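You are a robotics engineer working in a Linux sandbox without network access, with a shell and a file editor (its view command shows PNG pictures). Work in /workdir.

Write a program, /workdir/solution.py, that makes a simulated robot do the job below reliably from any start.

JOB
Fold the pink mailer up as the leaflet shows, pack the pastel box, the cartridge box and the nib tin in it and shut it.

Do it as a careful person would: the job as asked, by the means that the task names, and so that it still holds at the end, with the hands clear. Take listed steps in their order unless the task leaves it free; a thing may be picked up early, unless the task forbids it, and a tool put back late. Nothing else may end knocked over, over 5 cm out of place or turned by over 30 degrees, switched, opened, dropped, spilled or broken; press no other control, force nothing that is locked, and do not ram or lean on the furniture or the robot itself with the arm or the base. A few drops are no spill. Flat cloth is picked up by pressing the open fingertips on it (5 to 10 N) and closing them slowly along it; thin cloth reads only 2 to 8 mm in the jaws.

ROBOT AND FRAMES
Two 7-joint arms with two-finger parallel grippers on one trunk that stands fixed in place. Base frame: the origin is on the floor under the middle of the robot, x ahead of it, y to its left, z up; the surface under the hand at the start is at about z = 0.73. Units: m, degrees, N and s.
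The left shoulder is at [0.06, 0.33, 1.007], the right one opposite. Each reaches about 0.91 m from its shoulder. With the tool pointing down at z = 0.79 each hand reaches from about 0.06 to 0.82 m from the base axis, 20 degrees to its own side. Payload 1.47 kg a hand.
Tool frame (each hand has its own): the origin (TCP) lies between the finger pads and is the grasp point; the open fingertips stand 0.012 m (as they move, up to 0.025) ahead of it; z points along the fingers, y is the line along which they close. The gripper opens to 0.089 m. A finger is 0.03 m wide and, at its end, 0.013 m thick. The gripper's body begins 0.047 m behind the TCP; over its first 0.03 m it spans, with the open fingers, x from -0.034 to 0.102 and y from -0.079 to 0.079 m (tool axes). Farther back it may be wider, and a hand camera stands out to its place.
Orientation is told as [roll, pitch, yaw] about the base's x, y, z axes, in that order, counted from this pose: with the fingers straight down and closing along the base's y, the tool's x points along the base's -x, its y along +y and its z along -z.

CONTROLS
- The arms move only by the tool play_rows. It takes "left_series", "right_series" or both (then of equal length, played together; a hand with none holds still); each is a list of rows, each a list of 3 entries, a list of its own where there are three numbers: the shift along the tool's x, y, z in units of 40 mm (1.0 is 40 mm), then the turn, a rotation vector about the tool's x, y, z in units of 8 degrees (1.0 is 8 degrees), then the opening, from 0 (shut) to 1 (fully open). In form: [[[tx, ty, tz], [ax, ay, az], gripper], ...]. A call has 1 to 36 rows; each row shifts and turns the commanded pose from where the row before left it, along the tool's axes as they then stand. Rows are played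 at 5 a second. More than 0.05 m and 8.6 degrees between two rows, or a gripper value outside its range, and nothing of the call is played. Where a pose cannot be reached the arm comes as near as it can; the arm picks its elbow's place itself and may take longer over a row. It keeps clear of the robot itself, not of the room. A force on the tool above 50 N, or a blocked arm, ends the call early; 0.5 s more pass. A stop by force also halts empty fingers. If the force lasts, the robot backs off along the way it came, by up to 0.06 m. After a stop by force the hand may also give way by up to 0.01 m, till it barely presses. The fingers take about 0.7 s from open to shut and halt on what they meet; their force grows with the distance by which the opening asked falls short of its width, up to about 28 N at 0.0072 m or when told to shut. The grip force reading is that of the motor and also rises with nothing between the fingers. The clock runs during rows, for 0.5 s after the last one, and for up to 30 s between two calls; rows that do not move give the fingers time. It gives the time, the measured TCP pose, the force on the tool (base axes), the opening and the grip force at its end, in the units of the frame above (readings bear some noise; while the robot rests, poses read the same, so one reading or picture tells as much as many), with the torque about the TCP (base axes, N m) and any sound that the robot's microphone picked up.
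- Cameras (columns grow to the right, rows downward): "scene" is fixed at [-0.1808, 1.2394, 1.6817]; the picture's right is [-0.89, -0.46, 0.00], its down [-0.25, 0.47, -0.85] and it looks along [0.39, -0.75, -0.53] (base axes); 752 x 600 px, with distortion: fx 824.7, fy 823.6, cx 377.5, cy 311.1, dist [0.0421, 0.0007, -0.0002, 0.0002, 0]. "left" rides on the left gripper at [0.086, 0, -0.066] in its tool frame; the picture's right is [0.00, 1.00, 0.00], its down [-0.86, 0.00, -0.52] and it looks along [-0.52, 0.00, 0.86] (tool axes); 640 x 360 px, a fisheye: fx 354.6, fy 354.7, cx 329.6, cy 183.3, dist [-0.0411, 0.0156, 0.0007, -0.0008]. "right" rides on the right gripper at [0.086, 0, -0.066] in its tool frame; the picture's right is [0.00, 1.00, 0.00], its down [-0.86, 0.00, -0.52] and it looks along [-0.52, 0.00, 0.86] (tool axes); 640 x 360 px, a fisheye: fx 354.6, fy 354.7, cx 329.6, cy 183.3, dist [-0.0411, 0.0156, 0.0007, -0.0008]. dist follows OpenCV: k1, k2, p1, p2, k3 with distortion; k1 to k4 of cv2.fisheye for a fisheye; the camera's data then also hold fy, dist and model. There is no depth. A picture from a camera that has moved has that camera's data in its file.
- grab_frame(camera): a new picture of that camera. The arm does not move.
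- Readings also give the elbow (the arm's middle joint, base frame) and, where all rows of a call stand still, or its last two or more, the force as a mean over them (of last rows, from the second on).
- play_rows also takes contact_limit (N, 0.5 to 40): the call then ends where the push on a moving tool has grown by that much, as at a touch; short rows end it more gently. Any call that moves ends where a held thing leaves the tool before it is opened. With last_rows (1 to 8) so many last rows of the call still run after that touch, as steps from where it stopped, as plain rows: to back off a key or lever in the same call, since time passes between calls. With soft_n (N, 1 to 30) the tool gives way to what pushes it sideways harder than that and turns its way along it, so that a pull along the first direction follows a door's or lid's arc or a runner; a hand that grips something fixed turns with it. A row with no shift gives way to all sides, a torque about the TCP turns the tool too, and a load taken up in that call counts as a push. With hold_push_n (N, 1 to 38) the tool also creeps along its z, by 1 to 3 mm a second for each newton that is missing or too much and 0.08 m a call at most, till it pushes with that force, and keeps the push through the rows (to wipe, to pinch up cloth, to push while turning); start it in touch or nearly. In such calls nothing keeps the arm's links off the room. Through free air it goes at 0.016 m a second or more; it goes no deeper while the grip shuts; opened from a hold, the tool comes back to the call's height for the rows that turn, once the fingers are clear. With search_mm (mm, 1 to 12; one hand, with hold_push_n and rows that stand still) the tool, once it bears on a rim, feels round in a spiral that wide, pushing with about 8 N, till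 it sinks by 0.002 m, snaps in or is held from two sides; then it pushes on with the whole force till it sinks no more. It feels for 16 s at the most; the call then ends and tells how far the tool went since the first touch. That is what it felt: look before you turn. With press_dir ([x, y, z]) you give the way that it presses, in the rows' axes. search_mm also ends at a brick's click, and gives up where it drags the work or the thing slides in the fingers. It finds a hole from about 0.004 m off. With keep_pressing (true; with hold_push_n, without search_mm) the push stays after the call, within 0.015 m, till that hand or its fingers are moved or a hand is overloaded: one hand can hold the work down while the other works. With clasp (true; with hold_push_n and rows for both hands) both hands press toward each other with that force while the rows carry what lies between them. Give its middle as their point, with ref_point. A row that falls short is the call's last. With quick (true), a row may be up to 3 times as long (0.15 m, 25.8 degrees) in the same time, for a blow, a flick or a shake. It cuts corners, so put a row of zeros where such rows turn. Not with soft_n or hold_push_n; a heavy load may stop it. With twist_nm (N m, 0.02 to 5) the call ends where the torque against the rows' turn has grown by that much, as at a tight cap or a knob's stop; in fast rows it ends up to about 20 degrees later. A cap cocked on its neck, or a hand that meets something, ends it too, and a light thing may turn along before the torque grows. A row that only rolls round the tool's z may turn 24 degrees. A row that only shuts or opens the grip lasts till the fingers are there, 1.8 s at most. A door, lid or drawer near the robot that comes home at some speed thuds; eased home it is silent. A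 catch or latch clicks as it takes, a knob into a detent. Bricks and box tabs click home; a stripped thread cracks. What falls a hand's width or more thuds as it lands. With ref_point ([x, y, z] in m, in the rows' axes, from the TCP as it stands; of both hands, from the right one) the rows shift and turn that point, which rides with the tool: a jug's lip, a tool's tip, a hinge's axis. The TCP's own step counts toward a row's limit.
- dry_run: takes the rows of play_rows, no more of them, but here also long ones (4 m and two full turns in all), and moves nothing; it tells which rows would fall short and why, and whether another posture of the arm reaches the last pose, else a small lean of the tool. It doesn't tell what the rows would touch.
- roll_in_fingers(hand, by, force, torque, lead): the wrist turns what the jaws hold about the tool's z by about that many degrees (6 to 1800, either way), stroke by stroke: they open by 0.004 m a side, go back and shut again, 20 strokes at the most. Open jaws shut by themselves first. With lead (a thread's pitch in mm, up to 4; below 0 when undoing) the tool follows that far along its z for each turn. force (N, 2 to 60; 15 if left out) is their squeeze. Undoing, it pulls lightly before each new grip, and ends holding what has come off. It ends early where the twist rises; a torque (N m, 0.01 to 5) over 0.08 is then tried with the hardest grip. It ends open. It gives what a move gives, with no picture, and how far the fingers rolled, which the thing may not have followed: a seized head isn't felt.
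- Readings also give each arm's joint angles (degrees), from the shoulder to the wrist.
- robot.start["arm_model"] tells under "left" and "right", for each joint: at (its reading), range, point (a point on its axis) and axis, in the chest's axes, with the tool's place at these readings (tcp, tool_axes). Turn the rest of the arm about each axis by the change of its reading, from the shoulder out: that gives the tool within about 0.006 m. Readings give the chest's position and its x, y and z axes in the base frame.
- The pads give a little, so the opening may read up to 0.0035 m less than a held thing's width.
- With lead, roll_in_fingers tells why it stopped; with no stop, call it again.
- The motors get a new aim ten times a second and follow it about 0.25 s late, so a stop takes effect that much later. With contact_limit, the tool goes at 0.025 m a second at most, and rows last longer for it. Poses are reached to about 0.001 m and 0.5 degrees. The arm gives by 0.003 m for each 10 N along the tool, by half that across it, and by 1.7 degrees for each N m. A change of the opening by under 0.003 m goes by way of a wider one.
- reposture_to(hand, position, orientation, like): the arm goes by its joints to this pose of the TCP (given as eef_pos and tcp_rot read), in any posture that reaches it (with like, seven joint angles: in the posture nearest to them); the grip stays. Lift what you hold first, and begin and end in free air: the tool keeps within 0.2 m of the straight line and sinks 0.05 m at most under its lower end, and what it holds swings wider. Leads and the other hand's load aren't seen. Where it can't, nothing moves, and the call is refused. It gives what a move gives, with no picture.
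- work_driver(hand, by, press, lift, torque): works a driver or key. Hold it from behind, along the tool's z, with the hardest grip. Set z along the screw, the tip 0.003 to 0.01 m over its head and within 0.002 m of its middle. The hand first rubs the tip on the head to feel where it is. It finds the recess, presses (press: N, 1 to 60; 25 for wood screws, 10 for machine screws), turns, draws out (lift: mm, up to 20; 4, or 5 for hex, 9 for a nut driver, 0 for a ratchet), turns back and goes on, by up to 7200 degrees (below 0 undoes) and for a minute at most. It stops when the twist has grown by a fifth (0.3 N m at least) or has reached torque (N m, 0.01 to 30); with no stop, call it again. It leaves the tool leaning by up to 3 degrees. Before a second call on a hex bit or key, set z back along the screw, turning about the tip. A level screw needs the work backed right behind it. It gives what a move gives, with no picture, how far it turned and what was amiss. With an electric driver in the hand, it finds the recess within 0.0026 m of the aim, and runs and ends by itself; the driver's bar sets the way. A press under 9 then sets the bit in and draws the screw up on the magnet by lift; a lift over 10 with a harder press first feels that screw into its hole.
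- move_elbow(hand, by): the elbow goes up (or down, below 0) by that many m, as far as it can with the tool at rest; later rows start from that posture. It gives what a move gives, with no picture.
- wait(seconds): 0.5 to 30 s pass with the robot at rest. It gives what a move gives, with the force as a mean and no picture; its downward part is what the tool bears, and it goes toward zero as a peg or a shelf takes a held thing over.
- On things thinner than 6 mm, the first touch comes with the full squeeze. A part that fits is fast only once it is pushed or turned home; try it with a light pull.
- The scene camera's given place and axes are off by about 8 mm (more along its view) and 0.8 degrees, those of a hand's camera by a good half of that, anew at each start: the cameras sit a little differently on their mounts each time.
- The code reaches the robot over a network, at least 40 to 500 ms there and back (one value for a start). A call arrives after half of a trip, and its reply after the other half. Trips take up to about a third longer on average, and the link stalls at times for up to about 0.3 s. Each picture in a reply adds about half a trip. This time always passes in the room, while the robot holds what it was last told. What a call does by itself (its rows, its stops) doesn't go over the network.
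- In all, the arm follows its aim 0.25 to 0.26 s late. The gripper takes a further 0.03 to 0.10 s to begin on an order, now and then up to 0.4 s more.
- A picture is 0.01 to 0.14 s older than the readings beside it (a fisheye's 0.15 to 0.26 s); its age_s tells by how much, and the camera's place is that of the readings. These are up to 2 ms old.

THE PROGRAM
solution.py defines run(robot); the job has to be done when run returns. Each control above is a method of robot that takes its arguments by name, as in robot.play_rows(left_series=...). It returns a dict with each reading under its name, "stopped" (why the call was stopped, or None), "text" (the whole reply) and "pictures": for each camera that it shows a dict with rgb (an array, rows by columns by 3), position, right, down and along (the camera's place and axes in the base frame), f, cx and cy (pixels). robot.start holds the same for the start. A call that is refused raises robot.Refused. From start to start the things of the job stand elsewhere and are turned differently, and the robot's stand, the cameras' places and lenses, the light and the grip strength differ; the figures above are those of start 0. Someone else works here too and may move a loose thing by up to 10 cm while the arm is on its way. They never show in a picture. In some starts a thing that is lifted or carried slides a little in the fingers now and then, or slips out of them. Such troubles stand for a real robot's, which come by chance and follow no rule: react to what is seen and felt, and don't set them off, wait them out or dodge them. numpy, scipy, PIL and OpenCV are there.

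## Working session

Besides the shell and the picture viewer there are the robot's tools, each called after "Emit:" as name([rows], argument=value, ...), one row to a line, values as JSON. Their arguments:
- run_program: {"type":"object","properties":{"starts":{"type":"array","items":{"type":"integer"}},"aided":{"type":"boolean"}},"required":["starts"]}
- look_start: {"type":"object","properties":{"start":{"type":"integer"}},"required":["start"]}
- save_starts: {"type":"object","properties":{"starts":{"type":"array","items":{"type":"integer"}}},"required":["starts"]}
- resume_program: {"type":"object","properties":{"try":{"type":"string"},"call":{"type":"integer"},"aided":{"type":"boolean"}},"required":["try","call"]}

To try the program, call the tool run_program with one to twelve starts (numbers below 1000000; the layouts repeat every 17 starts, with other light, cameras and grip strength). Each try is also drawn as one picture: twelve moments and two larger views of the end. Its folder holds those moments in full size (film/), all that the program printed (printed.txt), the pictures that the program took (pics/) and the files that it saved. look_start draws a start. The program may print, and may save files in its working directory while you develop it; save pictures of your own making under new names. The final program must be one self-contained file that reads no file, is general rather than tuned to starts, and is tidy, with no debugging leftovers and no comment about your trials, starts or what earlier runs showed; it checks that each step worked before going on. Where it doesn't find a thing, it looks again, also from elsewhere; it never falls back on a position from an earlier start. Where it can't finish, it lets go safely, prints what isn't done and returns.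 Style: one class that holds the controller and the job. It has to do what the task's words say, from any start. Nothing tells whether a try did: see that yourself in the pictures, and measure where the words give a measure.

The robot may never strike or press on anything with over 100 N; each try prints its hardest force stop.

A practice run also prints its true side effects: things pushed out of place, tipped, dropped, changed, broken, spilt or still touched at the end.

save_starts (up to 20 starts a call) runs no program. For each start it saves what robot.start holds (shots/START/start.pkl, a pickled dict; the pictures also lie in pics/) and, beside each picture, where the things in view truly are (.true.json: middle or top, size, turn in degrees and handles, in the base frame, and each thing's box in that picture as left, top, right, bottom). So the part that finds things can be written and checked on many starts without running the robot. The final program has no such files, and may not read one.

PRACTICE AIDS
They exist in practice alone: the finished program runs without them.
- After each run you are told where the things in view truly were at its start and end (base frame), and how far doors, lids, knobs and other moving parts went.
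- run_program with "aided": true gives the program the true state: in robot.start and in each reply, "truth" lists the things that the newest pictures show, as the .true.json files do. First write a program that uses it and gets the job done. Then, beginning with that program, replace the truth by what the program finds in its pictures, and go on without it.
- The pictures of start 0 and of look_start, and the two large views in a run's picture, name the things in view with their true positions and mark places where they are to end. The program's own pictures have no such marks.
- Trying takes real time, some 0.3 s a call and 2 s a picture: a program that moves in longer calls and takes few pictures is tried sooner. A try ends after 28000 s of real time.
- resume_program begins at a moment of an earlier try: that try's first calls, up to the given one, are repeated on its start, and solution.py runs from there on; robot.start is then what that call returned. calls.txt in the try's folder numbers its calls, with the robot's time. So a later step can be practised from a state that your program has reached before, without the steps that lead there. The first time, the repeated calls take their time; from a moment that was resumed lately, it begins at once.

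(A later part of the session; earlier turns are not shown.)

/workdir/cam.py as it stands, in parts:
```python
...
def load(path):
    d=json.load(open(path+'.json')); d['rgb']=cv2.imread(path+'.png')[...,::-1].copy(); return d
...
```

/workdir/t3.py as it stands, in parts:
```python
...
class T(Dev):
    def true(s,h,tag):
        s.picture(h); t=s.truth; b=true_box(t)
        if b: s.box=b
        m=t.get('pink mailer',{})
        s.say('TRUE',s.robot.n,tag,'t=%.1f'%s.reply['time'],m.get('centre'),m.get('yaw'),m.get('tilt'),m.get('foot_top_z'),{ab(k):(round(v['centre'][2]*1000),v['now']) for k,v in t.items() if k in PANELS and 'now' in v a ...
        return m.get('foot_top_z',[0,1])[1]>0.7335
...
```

```bash
cd /workdir; sed -n 820,1220p job.py
```

```text
                break
        return None if best[1] is None else (HANDS[int(best[1][0])], int(best[1][1]), best[1][2])

    def push_blank(self, hand, number, length):
        spot, inward, direction, curve = (v[number] for v in pushes())
        middles, yaws = pushed(*self.balance(), direction, curve, np.linspace(0, length, int(length // 30) + 2))
        track = middles + np.exp(1j * yaws) * (spot - BALANCE)
        track = np.r_[track[0] - 14 * inward * np.exp(1j * yaws[0]), track]
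        half = len(track) // 2
        outward = np.angle(track[half] - complex(*SHOULDER[hand][:2]), True)

        def awkward(flip):
            camera = np.degrees(yaws) + flip
            lens = track[1:] + 100 * np.exp(1j * np.radians(camera))
            crowded = (self.clearance(lens) < 10) & (cos(camera) > 0.3) | (lens.real < 200)
            return abs(wrap(camera[half] - outward)) + 200 * crowded.any()
        cameras = np.degrees(np.r_[yaws[0], yaws]) + min((0, 180), key=awkward)
        poses = [stance(self.table, (z.real, z.imag, 0), camera) for z, camera in zip(track, cameras)]
        self.fly(hand, shifted(poses[0], 20 * UP), 100, cameras[half] - cameras[0])
        self.move(hand, *self.land(hand, poses[0], 3))
        self.press(hand, -UP, 6)
        sunk = self.aim[hand].p - poses[0].p
        self.move(hand, *(shifted(pose, sunk, 6.5) for pose in poses[1:]))
        away = -6 * inward * np.exp(1j * yaws[-1])
        self.move(hand, shifted(poses[-1], vec(away.real, away.imag, 0), 4), shifted(poses[-1], vec(away.real, away.imag, 25)))
        yaw = yaws[-1]
        origin = middles[-1] - BALANCE * np.exp(1j * yaw)
        self.box = inner(self.table, origin.real, origin.imag, np.degrees(yaw))

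    # Folding

    def half(self, hand):
        """The mailer's frame, mirrored so that +x is this hand's side."""
        return Frame(self.box.origin, self.box.axes @ np.diag([SIDE[hand], 1, 1]))

    def meet_edge(self, hand, pose, outward, newtons, height, on_table=True):
        """Brings a finger down beside a flat flap and leans it on the flap's edge; gives the aim's offset."""
        beside = shifted(pose, 8 * outward)
        self.fly(hand, shifted(beside, 20 * UP), height)
        self.move(hand, *self.land(hand, beside, 1), rest=2)
        self.move(hand, shifted(self.aim[hand], -6 * outward, 4), shifted(self.aim[hand], -11 * outward, 2), rest=2)
        for _ in range(5):
            felt = self.force(hand)
            rise = np.clip((felt[2] - 2.5) / 6, -1, 1) * on_table
            advance = np.clip((newtons - felt @ outward) / 1.8, -3, 5)
            if abs(rise) < 0.35 and abs(advance) < 0.8:
                break
            self.move(hand, shifted(self.aim[hand], rise * UP - advance * outward, 2), rest=2)
        return (self.aim[hand].p - pose.p) @ outward, (self.aim[hand].p - pose.p)[2]

    def pin_floor(self, hand, x=46, y=-4, lean=(15, -5), gap=4):
        self.hold(hand, stance(self.half(hand), (x, y, CARD), 0, lean, gap, (15, 0)), 110)

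    def let_go(self, hand):
        """Takes a pinning finger off the card and the hand out of the way."""
        pose = self.measured(hand)._replace(gap=self.aim[hand].gap)
        self.move(hand, shifted(pose, 3 * UP, 4), shifted(pose, -100 * pose.R[:, 2]))
        self.busy.discard(hand)

    def raise_front(self, hand):
        hinge = inner(self.half(hand), 30, -49, -90)

        def pad(angle, depth, length=55):
            lean = np.interp(angle, (20, 70), (8, 3))
            x, _, z = on_flap(angle, length, depth)
            return stance(hinge, (x, 0, z), 90, (lean, 0), OPEN, (OPEN / 2, 0), 14)
        short, _ = self.meet_edge(hand, pad(0, 6), hinge.axes[:, 0], 5, 100, False)
        self.move(hand, *(pad(angle, 7, 55 + short) for angle in (3, 8, 15, 23, 32)), pad(45, 7, 55 + short / 2),
                  pad(58, 7), pad(70, 8), pad(80, 10), *(pad(angle, 11) for angle in range(90, 151, 10)),
                  shifted(pad(150, 11), hinge.axes @ vec(-2, 0, -5), 4))
        self.dwell(20)
        self.move(hand, *(pad(angle, 11) for angle in (135, 120, 105, 90)), pad(78, 5), shifted(pad(72, 0), 30 * UP))

    def pinch_ear(self, hand):
        """Lifts a back ear by its edge and takes it between the fingers; gives the grip's pose."""
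        hinge = inner(self.half(hand), 85, 71, 0)

        def pad(angle, depth, gap=56, back=0, length=45):
            return stance(hinge, on_flap(angle, length, depth), 90, (gap / 16, back), gap, (gap / 2, 0), 14)
        short, low = self.meet_edge(hand, pad(0, CARD / 2), hinge.axes[:, 0], 7, 100)
        self.move(hand, *(pad(angle, CARD / 2 - low, length=45 + short) for angle in (1, 3, 6, 10, 15, 20, 26, 32, 39, 46)),
                  pad(58, 3, length=45 + short / 2), pad(70, 4), pad(80, 12), pad(88, 22, back=15), pad(88, 26, back=30))
        grip = stance(hinge, (0, 0, 20), 90, (0, 30))
        self.move(hand, *(pad(88, 26, gap, 30) for gap in (40, 25, 12)), grip, rest=4)

    def crank_back(self, hand, *stops):
        """Turns the back wall by its pinched ear, through these angles of the wall and the ear."""
        hinge, crease = inner(self.half(hand), 85, 71, 0), inner(self.half(hand), 85, 49, 90)
        grip = stance(hinge, (0, 0, 20), 90, (0, 30))
        wall, ear = np.array(stops).T
        marks = np.r_[0, np.cumsum(np.hypot(np.diff(wall), np.diff(ear)))]
        self.move(hand, *(swung(swung(grip, hinge, np.interp(mark, marks, ear) - 90), crease, np.interp(mark, marks, wall))
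                          for mark in np.linspace(0, marks[-1], int(marks[-1] // 7) + 2)[1:]), swing=7.5, rest=1)

    def release_ear(self, hand):
        loose = self.aim[hand]._replace(gap=30)
        clear = shifted(loose, -50 * loose.R[:, 2])
        self.move(hand, loose, loose, loose, clear, shifted(clear, self.half(hand).axes @ vec(70, 0, 190), 45))
        self.home(hand, stance(self.half(hand), (250, 0, 230), 0, gap=30))

    def slide_box(self, hand, goal):
        """Drags the box by its front wall to another place."""
        def grip(frame, gap, z=22):
            return stance(frame, (30 * SIDE[hand], -49, z), 90 - 90 * SIDE[hand], gap=gap, step=14)
        self.fly(hand, shifted(grip(self.box, 50, 70), -6 * self.box.axes[:, 1]), 110)
        self.move(hand, grip(self.box, 50), grip(self.box, 20), grip(self.box, 0), rest=4)
        self.move(hand, grip(goal, 0), rest=2)
        self.move(hand, grip(goal, 44), grip(goal, 44), grip(goal, 44), grip(goal, 44, 90))
        self.box = goal

    def fold_back_ear(self, hand):
        """Swings a back ear in till it nearly lies on its wall."""
        def finger(x, y, z=24):
            return stance(self.half(hand), (x + 14, y, z), 0, (26, -27), step=14)
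        self.fly(hand, finger(150, 92), 110)
        sweep = (122, 92), (120, 60), (114, 42), (105, 31), (93, 23), (80, 18), (68, 20), (59, 26), (56, 30)
        self.move(hand, *(finger(*stop) for stop in sweep))
        self.dwell(6)
        self.move(hand, finger(59, 21, 26), finger(68, 12, 30), finger(82, 6, 36), finger(104, 6, 44), finger(140, 0, 60))

    def fold_front_ear(self, hand):
        """Swings a front ear in with one finger, while the other backs its wall."""
        half = self.half(hand)

        def jaws(x, inside, outside, z=22):
            return stance(half, (85 + x, -49 - (inside + outside) / 2, z), 0, gap=outside - inside, step=14)
        self.fly(hand, jaws(33, 47, 97, 50), 100)
        self.move(hand, *(jaws(*stop) for stop in ((33, 47, 97), (33, 5, 55), (31, -12, 38), (22, -24, 26), (5, -27, 23),
                                                   (-10, -24, 10), (-20, -17, 3), (-24, -10, 1))), rest=3)
        self.move(hand, *(jaws(*stop) for stop in ((-20, -19, 1), (-8, -26, 1), (8, -28, 2), (25, -28, 6), (50, -28, 10))))

    def raise_side(self, hand):
        """Stands the inner wall up by its edge, then lifts the outer wall by the fold between the two."""
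        half = self.half(hand)
        top, foot, inward = inner(half, 146.5, -5, 0), inner(half, 88, -5, 0), -half.axes[:, 0]
        arc = (1, 3, 6, 10, 15, 20, 26, 32, 39, 46)

        def finger(hinge, spot, lean=0, step=12):
            return stance(hinge, spot, 0, (lean, 0), 0, (-15, 0), step)
        short, low = self.meet_edge(hand, finger(top, on_flap(0, 59, CARD / 2)), -inward, 9, 110)
        self.move(hand, *(finger(top, on_flap(angle, 59 + short, CARD / 2 - low)) for angle in arc),
                  *(finger(top, on_flap(*stop)) for stop in ((58, 56, 4), (70, 57, 14), (80, 57, 30))),
                  finger(foot, (68, 0, 8)), finger(foot, (68, 0, low + 1), step=2.5), finger(foot, (59, 0, low + 1), step=3), rest=1)
        self.press(hand, inward, 10, 0.45, 6)
        reach = (foot.origin - tip(self.aim[hand])) @ inward - 15
        self.move(hand, *(finger(foot, on_flap(angle, reach, CARD / 2 - low)) for angle in arc),
                  *(finger(foot, on_flap(*stop)) for stop in ((56, 55, 4), (66, 56, 7), (76, 56, 10), (84, 56, 12))), rest=1)
        self.move(hand, finger(half, (165, -5, 42), step=20), finger(half, (215, -15, 110), step=40))

    def square_walls(self, hand):
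        """Pushes the back wall, by the lid's top, and then the front wall inward till their ears stand on the floor."""
        def behind(y, z):
            return stance(self.half(hand), (0, y, z), 0, part=(0, -12), step=14)

        def before(y, z):
            return stance(self.half(hand), (56, y, z), 0, (18, 0), part=(0, 12), step=10)
        self.fly(hand, behind(125, 215), 215)
        self.move(hand, behind(125, 180), behind(26, 180), rest=8)
        self.move(hand, behind(80, 180), behind(80, 215))
        self.fly(hand, before(-80, 70), 215)
        self.move(hand, before(-80, 38), before(-46, 38), rest=8)
        self.move(hand, before(-70, 38), before(-70, 80))
        self.folds.update({'front wall': 87, 'back wall': 88, 'lid': 1})

    def unclamp(self, hand):
        pose = self.measured(hand)._replace(gap=24)
        self.move(hand, pose._replace(gap=0, step=4), pose, pose, pose, shifted(pose, 70 * UP),
                  shifted(pose, self.half(hand).axes @ vec(110, 0, 100), 40))

    def jaws(self, hand, x, y, z, gap, lean=0, step=10):
        """The slanted jaws over a side wall, told by the inner fingertip."""
        half = self.half(hand)
        pose = stance(half, (x, y, z), 90, (0, -np.interp(lean, (0, 20), (42, 36))), gap, (-gap / 2, 0))
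        return swung(pose, Frame(point(half, x, y, z), half.axes), -lean, step)

    def astride(self, hand, z, gap, step=10):
        return self.jaws(hand, 85.5 - gap / 2, 28, z, gap, step=step)

    def roll_side(self, hand):
        """Sweeps the inner wall over with one finger, while the other comes down behind the outer wall."""
        self.fly(hand, self.jaws(hand, 180, 4, 76, 54, 32), 110)
        sweep = ((140, 4, 76, 54, 32), (112, 4, 84, 54, 32), (68, 4, 86, 54, 32), (53, 4, 72, 50, 22), (50, 6, 56, 45, 10),
                 (51, 12, 46, 40))
        self.move(hand, *(self.jaws(hand, *stop) for stop in sweep), rest=1)

    def latch_side(self, hand):
        """Squeezes both walls upright, then presses on the fold with the palm till the tab snaps into its slot."""
        half = self.half(hand)
        self.move(hand, *(self.jaws(hand, 91 - gap, 28, 29, gap) for gap in (29, 24, 20, 16)), self.astride(hand, 29, 11),
                  self.astride(hand, 29, 2), rest=3)
        self.move(hand, *[self.astride(hand, 29, 8.5)] * 3)
        clicks = self.clicks
        for z in (13, 10, 7, 4, 2):
            self.move(hand, self.jaws(hand, 80, 28, z, 8.5, step=2.5), rest=1)
            if self.clicks > clicks or self.force(hand)[2] > 36:
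                break
        self.move(hand, self.astride(hand, 22, 24), self.astride(hand, 30, 24), self.jaws(hand, 74, -10, 105, 24, step=25),
                  self.jaws(hand, 180, -20, 200, 24, step=45))
        self.home(hand, stance(half, (250, 0, 230), 0, gap=24))

    def hold_side(self, hand):
        """Holds the box by a finished side wall."""
        def jaws(z, gap, step=14):
            return stance(self.half(hand), (84.5, -22, z), -90, (0, -14), gap, step=step)
        self.fly(hand, shifted(jaws(100, 34), 110 * self.half(hand).axes[:, 0]), 110)
        self.move(hand, jaws(80, 34, 35), jaws(30, 34), jaws(30, 20), jaws(30, 0), rest=3)
        self.move(hand, jaws(28, 0, 2))

    def lid(self, hand):
        """The frame of the standing lid: z runs up from the foot of the back wall, y points out of its back."""
        half = self.half(hand)
        return Frame(point(half, 0, 49, CARD / 2), half.axes @ turn((1, 0, 0), -self.lid_lean))

    def from_side(self, hand, camera):
        """Lays the tool over, beside the lid."""
        self.home(hand, stance(self.half(hand), (240, 40, 230), camera))
        self.move(hand, stance(self.lid(hand), (170, 0, 180), camera, (78, 0), 44), swing=12, quick=True)

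    def fold_tuck(self, hand):
        """Rolls the tuck flap over by its side edge: not far, since its spring is what holds the lid shut."""
        lid = self.lid(hand)
        crease = Frame(point(lid, 0, CARD / 2, 149.5), lid.axes[:, [2, 0, 1]] * (1, 1, -1))

        def jaws(x, gap, angle):
            return swung(stance(lid, (x, 0, 176.5), 0, (78, 0), gap), crease, angle)
        self.move(hand, jaws(54, 44, 0), jaws(54, 20, 0), jaws(54, 0, 0), rest=3)
        self.move(hand, *(jaws(54, 0, angle) for angle in range(7, 113, 7)), swing=7.5, rest=1)
        self.move(hand, jaws(54, 0, 70), *[jaws(54, 24, 62)] * 2, jaws(135, 24, 62), swing=7.5)

    def fold_wing(self, hand):
        """Sweeps a wing round with the front finger, then squeezes it flat against the lid."""
        lid = self.lid(hand)

        def jaws(x, y, gap=0, z=96):
            return stance(lid, (77.3 + x, y + 7 + gap / 2, z), 180, (78, 0), gap, step=10)
        self.move(hand, jaws(90, 10)._replace(step=25), jaws(34, 10)._replace(step=25))
        self.move(hand, *(jaws(*stop) for stop in ((33, -15), (29, -35), (20, -40), (10, -40), (8, -40, 20), (8, -40, 38), (-8, -40, 38),
                                                   (-22, -34, 30), (-30, -26, 21), (-30, -16, 10), (-30, -8.3))), rest=3)
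        self.move(hand, jaws(-28, -24, 20), jaws(-10, -36, 32), jaws(30, -36, 32), jaws(90, -36, 32, 130)._replace(step=25))

    def stand_up(self, hand):
        self.move(hand, stance(self.lid(hand), (190, 0, 200), 180, (78, 0), self.aim[hand].gap))
        self.home(hand, stance(self.half(hand), (250, 0, 230), 0))

    def pin_side(self, hand):
        """Holds the box down by the top of a side wall, clear of the lid's way."""
        self.hold(hand, stance(self.half(hand), (88.5, 0, 57.5), 0, (20, 0), 56, (-9, 0)), 190, 26)

    def shut_lid(self, hand):
        """The back finger pushes the lid down; on the way the front one bends the tuck in past the front wall."""
        half = self.half(hand)

        def on_lid(angle, off=0):
            return complex(48, 56.3) + complex(52.5, -CARD / 2 - off) * np.exp(1j * np.radians(90 + angle))

        def jaws(angle, lean, gap, off=0, step=8):
            back = on_lid(angle, off)
            return stance(half, (25, back.real, back.imag), 0, (-3, -lean), gap, (0, gap / 2), step)

        def astride(angle, fold):
            span = (42 + complex(28, -CARD / 2) * np.exp(1j * np.radians(fold)) + CARD / 2 * 1j) * np.exp(1j * np.radians(angle - 90))
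            return jaws(angle, np.angle(span, True), abs(span))
        start = jaws(-6, -20, 86, 14)
        self.fly(hand, shifted(start, -60 * start.R[:, 2]), 210)
        self.move(hand, start._replace(step=20), *(jaws(angle, -20, 86) for angle in (-4, 10, 24, 36)), rest=1)
        self.move(hand, jaws(42, -28, 63), *(astride(*stop) for stop in ((44, 58), (45, 72), (46, 86), (48, 100), (52, 108))), rest=1)
        self.move(hand, astride(60, 110), astride(69, 110), rest=1)
        self.move(hand, jaws(71, 11, 50), jaws(76, 0, 58), jaws(84, -8, 62), jaws(90, -8, 62, step=4), rest=1)
        self.press(hand, -UP, 8)

        def front(y, z, step):
            return stance(half, (25, y, z), 0, (-3, -14), 62, (0, -31), step)
        self.move(hand, jaws(90, -8, 62, 5, 4), front(-72, 60, 10), front(-70, 47, 6), front(-50.5, 47, 4), rest=1)
        self.move(hand, front(-62, 52, 6), front(-62, 130, 25))

    # The job

    def attempt(self, hand, action, creases, y=-70):
        """Repeats a fold till the pictures show each crease at its least angle or more."""
        for _ in range(3):
            action(hand)
            self.locate(hand, creases, y)
            if all(self.folds[name] >= least for name, least in creases.items()):
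                return
        raise RuntimeError(f'the {" and the ".join(creases)} would not stay folded')

    def bring_box(self, x):
        goal = inner(self.table, x, self.bench.imag, -90)
        if np.linalg.norm(goal.origin - self.box.origin) > 25 or abs(wrap(azimuth(self.box.axes[:, 0]) + 90)) > 5:
            self.slide_box('right', goal)
            self.locate('right')

    def fold_front(self):
        self.locate('right')
        self.pin_floor('left', 59, 25, (24, 5), 12)
        self.locate('right')
        self.folds.update({'left front ear': -18, 'right front ear': -18})
        self.attempt('right', self.raise_front, {'front wall': 78})
        self.let_go('left')
        self.locate('left')
        self.bring_box(min(self.bench.real, self.edge + 160))

    def fold_back(self):
        self.pin_floor('left', 59, 25, (24, 5), 12)
        self.locate('right')
        self.pinch_ear('right')
        self.let_go('left')
        self.hold('left', stance(self.half('left'), (172, 0, CARD), 0, (12, 0)), 110)
        self.crank_back('right', (0, 90), (45, 90), (70, 50), (85, 0), (100, -22), (125, -32), (157, -37))
        self.dwell(28)
        self.crank_back('right', (157, -37), (125, -30), (100, -12), (94, -5))
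        self.release_ear('right')
        self.folds.update({'back wall': 88, 'lid': 0, 'right back ear': -6, 'left back ear': -18})
        self.locate('right', ['back wall'])
        self.let_go('left')
        self.locate('left')
        self.bring_box(self.bench.real)

    def fold_ears(self, hand):
        self.pin_floor(OTHER[hand])
        self.locate(hand)
        self.fold_back_ear(hand)
        self.folds.update({hand + ' back ear': 84, 'back wall': 78})
        self.locate(hand)
        self.fold_front_ear(hand)
        self.folds[hand + ' front ear'] = 90
        self.locate(hand, y=40)
        if hand == 'right':
            self.let_go('left')
            self.locate('left')

    def fold_side(self, hand):
        if hand == 'right':
            self.pin_floor('left')
            self.locate('right')
        if hand == 'left':
            self.square_walls(hand)
            self.locate(hand)
        self.raise_side(hand)
        self.folds.update({hand + ' outer wall': 40, hand + ' wall top': 12, hand + ' inner wall': 68})
        self.locate(hand)
        self.roll_side(hand)
        self.latch_side(hand)
        self.folds.update({hand + ' outer wall': 90, hand + ' wall top': 83, hand + ' inner wall': 97})
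        self.locate(hand)
        self.let_go(OTHER[hand])
        self.locate(OTHER[hand])

    def fold_lid_flaps(self):
        self.hold_side('right')
        self.locate('left')
        self.from_side('left', 0)
        self.fold_tuck('left')
        self.folds['tuck'] = 58
        self.move('left', *(stance(self.lid('left'), (170, 0, 170), camera, (78, 0), 24, step=40) for camera in (0, 90, 180)),
                  swing=20, quick=True)
        self.fold_wing('left')
        self.folds['left wing'] = 94
        self.unclamp('right')
        self.stand_up('left')
        self.locate('left')
        self.hold_side('left')
        self.locate('right')
        self.from_side('right', 180)
        self.fold_wing('right')
        self.folds['right wing'] = 94
        self.unclamp('left')
        self.stand_up('right')
        self.locate('right')

    def pack(self):
        self.pin_side('right')
        self.locate('left')
        for name, first, last in (('pastel box', -14, -44.5), ('cartridge box', 20, 49.5), ('nib tin', 5, 5)):
            for _ in range(5):
                self.reckon_room(name)
                frame, grip, _ = self.packing_grip(name)
                if self.pick('left', name, frame, grip, 185):
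                    break
            self.stow('left', THINGS[name], grip, first, last)
            del self.things[name]
            self.snap('left', stance(self.box, (0, -50, 130), -90), 130)
            self.locate('left')

    def shut(self):
        self.shut_lid('left')
        self.folds.update({'lid': 90, 'tuck': 88})
        self.locate('left')
        self.let_go('right')
        self.locate('right')

    def prepare(self):
        self.survey()
        self.choose_site()
        self.clear_site()
        self.place_blank()
        self.calibrate(self.site, 220)

    def steps(self):
        return [(self.prepare,), (self.fold_front,), (self.fold_back,), (self.fold_ears, 'right'), (self.fold_ears, 'left'),
                (self.fold_side, 'left'), (self.fold_side, 'right'), (self.fold_lid_flaps,), (self.pack,), (self.shut,)]
```

```bash
cd /workdir; cat dev.py lg.sh sim.py t3.py
```

```text
import os,sys,pickle,time,traceback
from job import *
np.set_printoptions(precision=1,suppress=True,linewidth=200)
PIV={'front wall':(0,-49),'back wall':(0,49),'right outer wall':(88,0),'left outer wall':(-88,0)}
FLATPIV={'lid':((0,104),['back wall']),'tuck':((0,198.5),['back wall','lid']),'right inner wall':((150,0),['right outer wall']),'left inner wall':((-150,0),['left outer wall'])}
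def pl(b): return np.r_[b.origin[:2],azimuth(b.axes[:,0])]
def ab(k): return ''.join(w[0] for w in k.split()) if 'wing' not in k else k[0]+'wi'
def tidy(T): return {t['name'].replace('pink mailer ','').replace('lid wing','wing').replace('tuck flap','tuck'):t for t in T}
def true_box(t):
    m=t.get('pink mailer')
    if not m: return None
    A=[(0,0)];Bp=[m['centre'][:2]]
    for k,v in PIV.items():
        if k in t: A.append(v); Bp.append(t[k]['pivot'][:2])
    for k,(v,pre) in FLATPIV.items():
        if k in t and all(p in t and abs(t[p]['now'])<4 for p in pre): A.append(v); Bp.append(t[k]['pivot'][:2])
    A=np.array(A,float); Bp=1000*np.array(Bp); a=A-A.mean(0); b=Bp-Bp.mean(0)
    y0=np.radians(m['yaw']); W=2*60**2
    yaw=np.degrees(np.arctan2((a[:,0]*b[:,1]-a[:,1]*b[:,0]).sum()+W*np.sin(y0),(a*b).sum()+W*np.cos(y0)))
    return Frame(vec(*(Bp.mean(0)-turn(UP,yaw)[:2,:2]@A.mean(0)),730),turn(UP,yaw))
def caller():
    f=sys._getframe(2); n=[]
    while f and len(n)<3:
        if f.f_code.co_name not in ('send','move','run','attempt','<module>','<listcomp>','<genexpr>','go','locate','snap','picture') and 'job' in f.f_code.co_filename: n.append('%s:%d'%(f.f_code.co_name,f.f_lineno))
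        f=f.f_back
    return '<'.join(n[:2])
class Spy:
    def __init__(s,robot): s.r=robot; s.n=0; s.start=robot.start; s.Refused=robot.Refused; s.last=None
    def __getattr__(s,k):
        def call(**kw):
            s.n+=1; s.last=getattr(s.r,k)(**kw); return s.last
        return call
class Dev(MailerJob):
    OVERRIDE=True
    def __init__(s,robot):
        if 'left_eef_pos' not in robot.start: robot.start=robot.wait(seconds=0.5)
        super().__init__(Spy(robot)); s.stage=0; s.truth={}; s.looks=[]; s.wall=time.time()
        best=None
        for f in os.listdir('/workdir/aims'):
            if not f.startswith('k'): continue
            v=np.array(f[1:-4].split('_'),float)
            d=np.abs(v[1:]-s.key()[1:]).max()+abs(v[0]-s.key()[0])*0.3
            if d<3 and (best is None or d<best[0]): best=(d,f)
        if best and s.reply['time']>0:
            s.__dict__.update(pickle.load(open('/workdir/aims/'+best[1],'rb'))); s.robot.n=s.calls; print('restored %.1f'%best[0],s.stage)
    def key(s): return np.r_[s.reply['time'],[1000*v for h in HANDS for v in s.reply[h+'_eef_pos']]]
    def say(s,*a): print(*a,file=open('log.txt','a'))
    def mark(s,tag):
        s.reply=s.robot.wait(seconds=0.5); s.calls=s.robot.n
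        pickle.dump({k:v for k,v in s.__dict__.items() if k not in('robot','reply','looks','wall','debug','room')},open('/workdir/aims/k'+'_'.join('%.1f'%v for v in s.key())+'.pkl','wb'))
        s.say('MARK',tag,'call',s.robot.n,'t',s.reply['time'],'wall %.0f'%(time.time()-s.wall))
    def log(s,h,trouble=None):
        notes=' '.join(l for l in s.reply['text'].split('\n') if l and not l.startswith(('time','left_','right_','chest','left joints','right joints','stops so far')))
        c=caller()
        if trouble or 'sound' in notes or 'click' in notes or 'heard' in notes: s.say('! ',s.robot.n,h,c,notes[:200])
        m=s.measured(h); a=s.aim[h]; F=s.box or s.table
        s.say(f'  {s.robot.n} {h[0]} t={s.reply["time"]:.0f} {c} tip={(tip(m)-F.origin)@F.axes} err={(m.p-a.p)@F.axes} F={s.force(h)@F.axes} gap={m.gap:.1f} q={[round(v) for v in s.reply[h+"_joint angles"]]} el={1000*s.reply[h+"_elbow"][2]:.0f} oF={s.force(OTHER[h])@F.axes}')
    def send(s,h,path,**kw):
        t=super().send(h,path,**kw); s.log(h,t); return t
    def home(s,h,p): super().home(h,p); s.log(h)
    def picture(s,h):
        p=super().picture(h); s.truth=tidy(s.robot.last.get('truth',[]))
        s.looks.append(dict(n=s.robot.n,hand=h,box=s.box,folds=dict(s.folds),mount=s.mount,wood=dict(s.wood),truth=s.truth,by=caller(),things=dict(s.things)))
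        pickle.dump(s.looks,open('looks.pkl','wb')); return p
    def peek(s,tag,cams=('scene',)):
        t={}
        for c in cams: t.update(tidy(s.robot.grab_frame(camera=c).get('truth',[])))
        b=true_box(t); m=t.get('pink mailer',{})
        for k,pan in (('back wall','lid'),):
            if k not in t and pan in t and b: v=(1000*vec(*t[pan]['pivot'])-b.origin)@b.axes; t[k]={'now':np.degrees(np.arctan2(v[2]-1.3,v[1]-49))}
        l='PEEK %d %s %s tilt %s '%(s.robot.n,tag,b and pl(b),m.get('tilt'))+' '.join('%s=%.0f'%(ab(k),t[k]['now']) for k in PANELS if abs(t.get(k,{}).get('now',0))>2)
        s.say(l)
    def fit(s,sittings,*a,**kw):
        q=super().fit(sittings,*a,**kw); t=true_box(s.truth)
        e=np.r_[(s.box.origin-t.origin)@t.axes[:,:2],wrap(pl(s.box)[2]-pl(t)[2])] if t else None
        ang=' '.join('%s=%s/%s'%(ab(k),'%.0f'%s.folds[k] if k in s.folds else '','%.0f'%s.truth[k]['now'] if k in s.truth else '') for k in PANELS if k in s.folds or abs(s.truth.get(k,{}).get('now',0))>2)
        s.say('SEE',s.robot.n,sittings[-1][1][-1].hand[0],caller(),pl(s.box),'err',e,'q=%.2f/%.1f'%q,ang)
        return q
    def locate(s,h,*a,**kw):
        try: super().locate(h,*a,**kw)
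        except RuntimeError:
            if not(s.OVERRIDE and s.truth): raise
            s.say('!  LOST')
        t=true_box(s.truth)
        if s.OVERRIDE and t:
            if np.linalg.norm(s.box.origin-t.origin)>2.5 or abs(wrap(pl(s.box)[2]-pl(t)[2]))>1.5: s.say('!  OVERRIDE'); s.box=t
            for k,v in s.truth.items():
                if k in s.folds and abs(s.folds[k]-v['now'])>8: s.folds[k]=v['now']
    def find_thing(s,pictures,name):
        f=super().find_thing(pictures,name); t=s.truth.get(name)
        s.say('THING',s.robot.n,name,caller(),f and pl(f),'%.2f'%s.debug,t and (t['centre'],t['yaw'],t['tilt'])); return f
    def push_blank(s,*a):
        super().push_blank(*a); s.say('PUSH',a,pl(s.box))
    def go(s,until=99):
        S=s.steps()
        try:
            while s.stage<min(until,len(S)):
                f,*a=S[s.stage]; f(*a); s.stage+=1; s.mark('after %s %s'%(f.__name__,a))
            print('DONE',s.stage)
        except Exception as e:
            s.say('! ',traceback.format_exc()); print('FAILED',S[s.stage][0].__name__,repr(e)[:200]); s.robot.grab_frame(camera='scene')
#!/bin/bash
# lg.sh RUNDIR [all]
f=$(ls -d /workdir/runs/$1*)
for d in $f; do echo "== $d"; if [ -z "$2" ]; then grep -v "^  " $d/log.txt | grep -v "let_go.*left the tool" | cut -c1-250; else cut -c1-230 $d/log.txt | sed -e 's/ el=[0-9]*//' | awk "/$2/,/${3:-ZZZ}/"; fi; done
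"""offline clearance check of the hand against the mailer"""
import sys
from job import *
np.set_printoptions(precision=1,suppress=True,linewidth=200)
def gripper(gap):
    a=ahead(gap); g=gap/2; B=[]
    for s in (1,-1):
        def yb(n,x0,x1,y0,y1,z0,z1): B.append((n,vec(x0,min(s*y0,s*y1),z0),vec(x1,max(s*y0,s*y1),z1)))
        yb('knuckle',-15,15,g+3,g+22,a-55,a-40)
        yb('knuckle',-12,12,g+10,g+33,a-68,a-54)
    B.append(('palm',vec(-22,-50,-60),vec(22,50,-47)))
    B.append(('palm',vec(-30,-50,-80),vec(30,50,-60)))
    B.append(('body',vec(-37,-46,-150),vec(37,46,-80)))
    B.append(('wrist',vec(-48,-48,-300),vec(48,48,-150)))
    B.append(('block',vec(-55,-20,-116),vec(-30,20,-79)))
    B.append(('cam',vec(72,-13,-84),vec(102,13,-52)))
    B.append(('stalk',vec(40,-4,-125),vec(75,4,-85)))
    return B
PTS=[]
for n,(name,(_,ring)) in enumerate(PANELS.items()):
    r=np.array(ring,np.float32); xs=np.arange(r[:,0].min(),r[:,0].max()+.1,4); ys=np.arange(r[:,1].min(),r[:,1].max()+.1,4)
    P=[(x,y,0) for x in xs for y in ys if cv2.pointPolygonTest(r,(float(x),float(y)),False)>=0]
    P+=[(z.real,z.imag,0) for z in along_outline(np.array(ring),3)]
    PTS.append((name,np.array(P)))
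def cloud(box,folds):
    F=panel_frames(box,folds); return [(name,F.origin[n]+P@F.axes[n].T) for n,(name,P) in enumerate(PTS)]
def gaps(pose,cl,z0=730):
    out={}
    for part,lo,hi in gripper(max(0,pose.gap)):
        C=pose.p+np.array(list(product(*zip(lo,hi))))@pose.R.T
        out[part,'table']=min(out.get((part,'table'),99),C[:,2].min()-z0)
        for name,P in cl:
            q=abs((P-pose.p)@pose.R-(lo+hi)/2)-(hi-lo)/2
            d=(np.linalg.norm(np.maximum(q,0),axis=1)+np.minimum(q.max(1),0)).min()-1.3
            out[part,name]=min(out.get((part,name),99),d)
    return out
class Dry(MailerJob):
    def __init__(s,folds,x=480,y=-25):
        s.reply={'left_joint angles':[0]*6+[100],'right_joint angles':[0]*6+[100],'text':'','stopped':None}
        s.table=Frame(vec(0,0,730),np.eye(3)); s.box=inner(s.table,x,y,-90); s.folds=dict(folds); s.busy=set(); s.clicks=0; s.lid_lean=90-folds.get('back wall',90)
        s.aim={h:stance(s.half(h),(250,0,230),0) for h in HANDS}; s.rec=[]
    def measured(s,h): return s.aim[h]
    def force(s,h): return vec(0,0,28 if h in s.busy else 2.5)
    def press(s,*a,**k): return True
    def dwell(s,t): pass
    def hold(s,h,p,height,push=0): s.busy.add(h); s.fly(h,shifted(p,-100*p.R[:,2]),height); s.move(h,p)
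    def peek(s,*a): pass
    def locate(s,*a,**k): pass
    def home(s,h,p): s.aim[h]=p._replace(gap=s.aim[h].gap)
    def meet_edge(s,hand,pose,outward,newtons,height,on_table=True):
        s.fly(hand,shifted(pose,8*outward+20*UP),height); s.move(hand,pose); return 0,0
    def send(s,h,path,**k):
        f=sys._getframe(1)
        while f.f_code.co_name in('move','fly','hold'): f=f.f_back
        s.rec+=[('%s:%d'%(f.f_code.co_name,f.f_lineno),h,p) for p in path]; s.aim[h]=path[-1]
    def report(s,ignore=(),limit=5):
        cl=cloud(s.box,s.folds); best={}
        for c,h,p in s.rec:
            for (part,name),d in gaps(p,cl).items():
                if d<limit and not any(i in name for i in ignore) and d<best.get((c,part,name),(99,))[0]: best[c,part,name]=(d,(tip(p)-s.box.origin)@s.box.axes)
        for k,v in best.items(): print('  ',*k,'%.0f'%v[0],v[1])
        for h in HANDS:
            P=[p for c,hh,p in s.rec if hh==h]
            if P:
                W=[tip(p)-295*p.R[:,2]-SHOULDER[h] for p in P]
                T=[wrap(azimuth(s.upright(p,0).R[:,0])-azimuth(w)) for p,w in zip(P,W)]
                print('  ',h,'reach %.0f..%.0f twist %.0f..%.0f'%(min(np.hypot(*w[:2]) for w in W),max(np.hypot(*w[:2]) for w in W),min(T),max(T)))
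        s.rec=[]
WALLS={'front wall':88,'back wall':88,'left front ear':-13,'right front ear':-13,'left back ear':-19,'right back ear':-6}
EARS={**WALLS,**{h+e:92 for h in HANDS for e in(' front ear',' back ear')}}
def side(h): return {h+' outer wall':90,h+' wall top':83,h+' inner wall':97}
BOTH={**EARS,**side('left'),**side('right')}
from dev import *
class T(Dev):
    def true(s,h,tag):
        s.picture(h); t=s.truth; b=true_box(t)
        if b: s.box=b
        m=t.get('pink mailer',{})
        s.say('TRUE',s.robot.n,tag,'t=%.1f'%s.reply['time'],m.get('centre'),m.get('yaw'),m.get('tilt'),m.get('foot_top_z'),{ab(k):(round(v['centre'][2]*1000),v['now']) for k,v in t.items() if k in PANELS and 'now' in v and 'wall' in k and 'top' not in k})
        return m.get('foot_top_z',[0,1])[1]>0.7335
    def look(s,tag,h='right'):
        o=s.box.origin; s.fly(h,stance(s.table,(o[0],o[1]+60,200),-90,gap=OPEN),150,rest=1); return s.true(h,tag)
    def test(s):
        t=tidy(s.robot.start['truth']); s.box=true_box(t); h='right'
        s.make_way('left'); s.look('start')
        hi=-1 if abs(pl(s.box)[2]-47)<20 else 1
        # drag from the top, at the lid
        for k in range(2):
            p=point(s.box,0,100,0); P=lambda z,st=25,dx=0: stance(s.table,(p[0]+dx,p[1],z),-90,step=st)
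            s.fly(h,P(20),60); s.move(h,P(6,6),P(0,2),rest=1)
            s.move(h,P(0,5,-30),rest=1); s.move(h,P(0,5,-60),rest=1); s.move(h,P(6,3,-60),P(30,25,-60))
            if not s.look('dragged'): return
        for k in range(2):
            C=[point(s.box,x,y,0) for x in (-70,70) for y in (-35,35)]; p=max(C,key=lambda c:hi*c[1])
            P=lambda z,st=25: stance(s.table,(p[0],p[1],z),-90,step=st)
            s.fly(h,P(20),60); s.move(h,P(5,5))
            for _ in range(4):
                if not s.move(h,s.aim[h],rest=20,hold_push_n=30): break
            s.aim[h]=s.measured(h)._replace(gap=0)
            s.move(h,P(6,3),P(30))
            if not s.look('pressed'): return
```

```bash
cd /workdir; ls runs | tail -30; for d in runs/11[3-9]*; do if grep -q TRUE $d/log.txt 2>/dev/null; then echo == $d; grep TRUE $d/log.txt | cut -c1-260; fi; done | head -120
```

```text
101_start0
102_start0
103_start0
104_start0
105_start0
106_start0
107_start0
108_start0
109_start0
110_start0
110_start1
110_start16
110_start5
111_start16
111_start5
112_start0
112_start1
112_start14
112_start16
112_start5
112_start7
113_start0
114_start0
115_start0
116_start0
117_start0
118_start16
118_start5
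119_start16
119_start5
== runs/118_start16
TRUE 3 start t=8.7 [0.561, -0.198, 0.733] 47.0 1 [0.73, 0.735] {'bw': (732, 1.0), 'rbe': (732, 0.4), 'row': (733, -0.1), 'rwi': (732, 0.5), 'l': (732, 0.4), 'rwt': (732, 0.4), 'fw': (734, -0.1), 'riw': (733, 0.7), 'rfe': (734, -0.7), 'lbe': (732, 0.4), 'low': 
TRUE 12 pressed 0 0 t=25.7 [0.569, -0.213, 0.733] 49.0 1 [0.73, 0.735] {'bw': (732, 1.0), 'rbe': (732, 0.9), 'row': (732, 0.0), 'rwi': (732, 0.7), 'rwt': (732, 0.5), 'l': (732, 0.1), 'riw': (733, 0.7), 'fw': (734, -0.3), 'rfe': (733, -1.9), 'lbe': (732, 0.8), 
TRUE 21 pressed -70 -35 t=42.7 [0.57, -0.215, 0.733] 49.0 1 [0.73, 0.735] {'bw': (732, 1.0), 'rbe': (732, 0.7), 'row': (732, 0.0), 'rwt': (732, 0.5), 'l': (732, 0.1), 'rwi': (732, 0.7), 'fw': (734, -0.3), 'rfe': (733, -2.2), 'riw': (733, 0.7), 'lbe': (732, 0.9
TRUE 29 pressed 70 -35 t=59.0 [0.57, -0.22, 0.732] 49.0 1 [0.73, 0.735] {'bw': (732, 1.0), 'rbe': (732, 0.8), 'row': (732, 0.1), 'rwt': (732, 0.4), 'l': (732, 0.1), 'rwi': (732, 0.8), 'fw': (734, -0.4), 'rfe': (733, -2.1), 'riw': (733, 0.6), 'lbe': (732, 0.7),
TRUE 38 pressed 70 35 t=77.0 [0.571, -0.223, 0.732] 49.0 1 [0.73, 0.735] {'bw': (732, 1.0), 'rbe': (732, 0.8), 'row': (732, -0.1), 'rwt': (732, 0.5), 'l': (732, 0.1), 'rwi': (732, 0.8), 'fw': (734, -0.4), 'rfe': (733, -1.8), 'riw': (733, 0.7), 'lbe': (732, 0.8
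TRUE 47 pressed -70 35 t=94.1 [0.572, -0.225, 0.732] 49.0 1 [0.73, 0.735] {'bw': (732, 1.1), 'rbe': (732, 0.8), 'row': (732, 0.1), 'rwt': (732, 0.5), 'l': (732, 0.1), 'rwi': (732, 0.7), 'fw': (734, -0.4), 'rfe': (733, -2.1), 'riw': (733, 0.6), 'lbe': (732, 1.0
== runs/118_start5
TRUE 3 start t=8.3 [0.645, -0.194, 0.733] -116.0 1 [0.73, 0.735] {'fw': (733, 0.1), 'low': (734, -0.4), 'lfe': (734, -0.1), 'lwt': (734, -0.1), 'bw': (733, -0.1), 'lbe': (734, -0.1), 'liw': (734, -0.1), 'rfe': (732, 0.9), 'row': (732, 0.7), 'rbe': (732, 1.0), 
TRUE 12 pressed 0 0 t=23.1 [0.647, -0.183, 0.733] -120.0 1 [0.73, 0.735] {'fw': (733, 0.6), 'low': (734, -0.5), 'lfe': (735, 0.2), 'lwt': (734, -0.2), 'bw': (733, -0.1), 'lbe': (734, -0.0), 'liw': (734, -0.2), 'rfe': (732, 1.0), 'row': (731, 0.9), 'rbe': (732,
TRUE 21 pressed -70 -35 t=35.9 [0.643, -0.181, 0.733] -120.0 1 [0.73, 0.735] {'low': (734, -0.5), 'lfe': (734, 0.1), 'fw': (733, 0.6), 'lwt': (734, -0.2), 'lbe': (734, -0.0), 'bw': (733, -0.1), 'liw': (734, -0.1), 'rfe': (732, 1.0), 'row': (732, 0.9), 'lwi': (
TRUE 30 pressed 70 -35 t=50.6 [0.644, -0.185, 0.733] -119.0 1 [0.73, 0.736] {'lfe': (735, 0.1), 'low': (734, -0.5), 'fw': (733, 0.4), 'lwt': (734, -0.2), 'lbe': (734, -0.0), 'bw': (733, -0.1), 'liw': (734, -0.1), 'rfe': (732, 1.0), 'row': (732, 0.8), 'lwi': (7
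TRUE 39 pressed 70 35 t=65.2 [0.645, -0.189, 0.733] -118.0 1 [0.73, 0.735] {'lfe': (735, 0.1), 'low': (734, -0.5), 'fw': (733, 0.4), 'lwt': (734, -0.2), 'lbe': (734, -0.0), 'liw': (734, -0.1), 'bw': (733, -0.0), 'rfe': (732, 1.0), 'row': (731, 0.9), 'lwi': (73
TRUE 48 pressed -70 35 t=80.2 [0.641, -0.189, 0.733] -118.0 1 [0.73, 0.735] {'low': (734, -0.5), 'lfe': (734, 0.2), 'fw': (733, 0.5), 'lwt': (734, -0.2), 'lbe': (734, 0.6), 'bw': (733, -0.1), 'liw': (734, 0.1), 'rfe': (732, 0.9), 'row': (731, 0.8), 'lwi': (733
== runs/119_start16
TRUE 3 start t=8.7 [0.561, -0.198, 0.733] 47.0 1 [0.73, 0.735] {'bw': (732, 0.9), 'row': (733, -0.1), 'fw': (734, -0.0), 'riw': (733, 0.8), 'low': (733, -0.2)}
TRUE 10 dragged t=23.6 [0.561, -0.215, 0.733] 48.0 1 [0.73, 0.735] {'bw': (732, 1.1), 'row': (732, -0.0), 'riw': (733, 0.7), 'fw': (734, -0.1)}
TRUE 17 dragged t=38.7 [0.555, -0.23, 0.733] 48.0 1 [0.73, 0.735] {'bw': (732, 1.0), 'row': (733, -0.0), 'riw': (733, 0.5), 'fw': (734, -0.0)}
TRUE 23 pressed t=53.7 [0.561, -0.238, 0.733] 51.0 1 [0.73, 0.735] {'bw': (732, 1.1), 'row': (733, 0.0), 'fw': (734, -0.4), 'riw': (733, 0.5), 'low': (733, -0.2)}
TRUE 29 pressed t=68.7 [0.561, -0.239, 0.733] 52.0 1 [0.73, 0.735] {'bw': (732, 1.1), 'row': (733, -0.1), 'fw': (734, -0.4), 'riw': (733, 0.6), 'low': (733, -0.1)}
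== runs/119_start5
TRUE 3 start t=8.3 [0.645, -0.194, 0.733] -116.0 1 [0.73, 0.735] {'fw': (733, 0.1), 'low': (734, -0.4), 'bw': (733, -0.1), 'liw': (734, -0.1), 'row': (732, 0.7)}
TRUE 10 dragged t=21.6 [0.64, -0.183, 0.733] -120.0 1 [0.73, 0.735] {'low': (734, -0.5), 'fw': (733, 0.3), 'bw': (733, -0.1), 'liw': (734, -0.2), 'row': (732, 0.9)}
TRUE 17 dragged t=34.7 [0.631, -0.183, 0.733] -121.0 1 [0.73, 0.736] {'low': (734, -0.5), 'fw': (733, 0.4), 'bw': (733, -0.1), 'liw': (734, -0.2), 'row': (731, 0.9)}
TRUE 26 pressed t=46.7 [0.625, -0.185, 0.733] -120.0 1 [0.73, 0.735] {'low': (734, -0.5), 'fw': (733, 0.7), 'bw': (733, -0.0), 'liw': (734, -0.0), 'row': (732, 0.9)}
TRUE 32 pressed t=59.4 [0.625, -0.186, 0.733] -120.0 1 [0.73, 0.736] {'fw': (733, 0.7), 'low': (734, -0.5), 'bw': (733, -0.1), 'liw': (734, -0.1), 'row': (731, 0.8)}
```

```bash
cd /workdir; ls shots; python3 - <<'E'
import json,glob
for s in (3,5,16,2):
    f=glob.glob(f'shots/{s}/**/*scene*.true.json',recursive=True)
    d=json.load(open(f[0]))
    T=d if isinstance(d,list) else d.get('things',d)
    print('==',s)
    for t in T:
        print({k:v for k,v in t.items() if k not in('box','handles')})
    break
E
```

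```text
0
1
10
11
12
13
14
15
16
2
3
4
5
6
7
8
9
== 3
{'name': 'pink mailer', 'centre': [0.592, -0.103, 0.732], 'size': [0.176, 0.098, 0.003], 'yaw': 139.0, 'tilt': 1, 'foot_top_z': [0.73, 0.735]}
{'name': 'pastel box', 'centre': [0.47, 0.104, 0.739], 'size': [0.078, 0.05, 0.018], 'yaw': -73.0, 'tilt': 0, 'foot_top_z': [0.73, 0.748]}
{'name': 'pink mailer inside', 'top': [0.59, -0.106, 0.734], 'size': [0.132, 0.071], 'yaw': 139.0}
{'name': 'cartridge box', 'centre': [0.673, -0.003, 0.738], 'size': [0.058, 0.04, 0.017], 'yaw': 89.0, 'tilt': 0, 'foot_top_z': [0.73, 0.747]}
{'name': 'nib tin', 'centre': [0.614, 0.153, 0.738], 'size': [0.06, 0.036, 0.017], 'yaw': 45.0, 'tilt': 0, 'foot_top_z': [0.73, 0.747]}
{'name': 'pink mailer lid', 'centre': [0.493, -0.218, 0.732], 'moves': 'turns', 'axis': [-0.76, 0.66, 0.0], 'pivot': [0.524, -0.182, 0.732], 'now': 0.0, 'shut_open': [90.0, 0.0]}
{'name': 'pink mailer right lid wing', 'centre': [0.42, -0.154, 0.732], 'moves': 'turns', 'axis': [0.66, 0.76, 0.0], 'pivot': [0.436, -0.166, 0.732], 'now': 0.2, 'shut_open': [90.0, 0.0]}
{'name': 'pink mailer tuck flap', 'centre': [0.446, -0.272, 0.732], 'moves': 'turns', 'axis': [-0.76, 0.66, 0.0], 'pivot': [0.462, -0.253, 0.732], 'now': 0.1, 'shut_open': [90.0, 0.0]}
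{'name': 'pink mailer back wall', 'centre': [0.542, -0.161, 0.732], 'moves': 'turns', 'axis': [-0.76, 0.66, 0.0], 'pivot': [0.56, -0.14, 0.732], 'now': 0.8, 'shut_open': [90.0, 0.0]}
{'name': 'pink mailer right back ear', 'centre': [0.463, -0.091, 0.732], 'moves': 'turns', 'axis': [0.66, 0.76, 0.0], 'pivot': [0.478, -0.106, 0.732], 'now': 0.1, 'shut_open': [90.0, 0.0]}
{'name': 'pink mailer left lid wing', 'centre': [0.566, -0.281, 0.732], 'moves': 'turns', 'axis': [-0.66, -0.76, 0.0], 'pivot': [0.552, -0.267, 0.731], 'now': 0.3, 'shut_open': [90.0, 0.0]}
{'name': 'pink mailer left back ear', 'centre': [0.623, -0.23, 0.732], 'moves': 'turns', 'axis': [-0.66, -0.76, 0.0], 'pivot': [0.606, -0.217, 0.732], 'now': 0.2, 'shut_open': [90.0, 0.0]}
{'name': 'yellow art marker cap', 'centre': [0.428, 0.186, 0.74], 'size': [0.018, 0.019, 0.042], 'yaw': 102.0, 'tilt': 90, 'foot_top_z': [0.73, 0.749]}
{'name': 'blue art marker cap', 'centre': [0.407, 0.236, 0.74], 'size': [0.018, 0.019, 0.042], 'yaw': 102.0, 'tilt': 90, 'foot_top_z': [0.73, 0.749]}
{'name': 'pink mailer right outer wall', 'centre': [0.505, -0.027, 0.733], 'moves': 'turns', 'axis': [0.66, 0.76, 0.02], 'pivot': [0.526, -0.045, 0.733], 'now': -0.1, 'shut_open': [90.0, 0.0]}
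{'name': 'teal art marker cap', 'centre': [0.52, 0.189, 0.74], 'size': [0.018, 0.019, 0.042], 'yaw': 82.0, 'tilt': 90, 'foot_top_z': [0.73, 0.749]}
```

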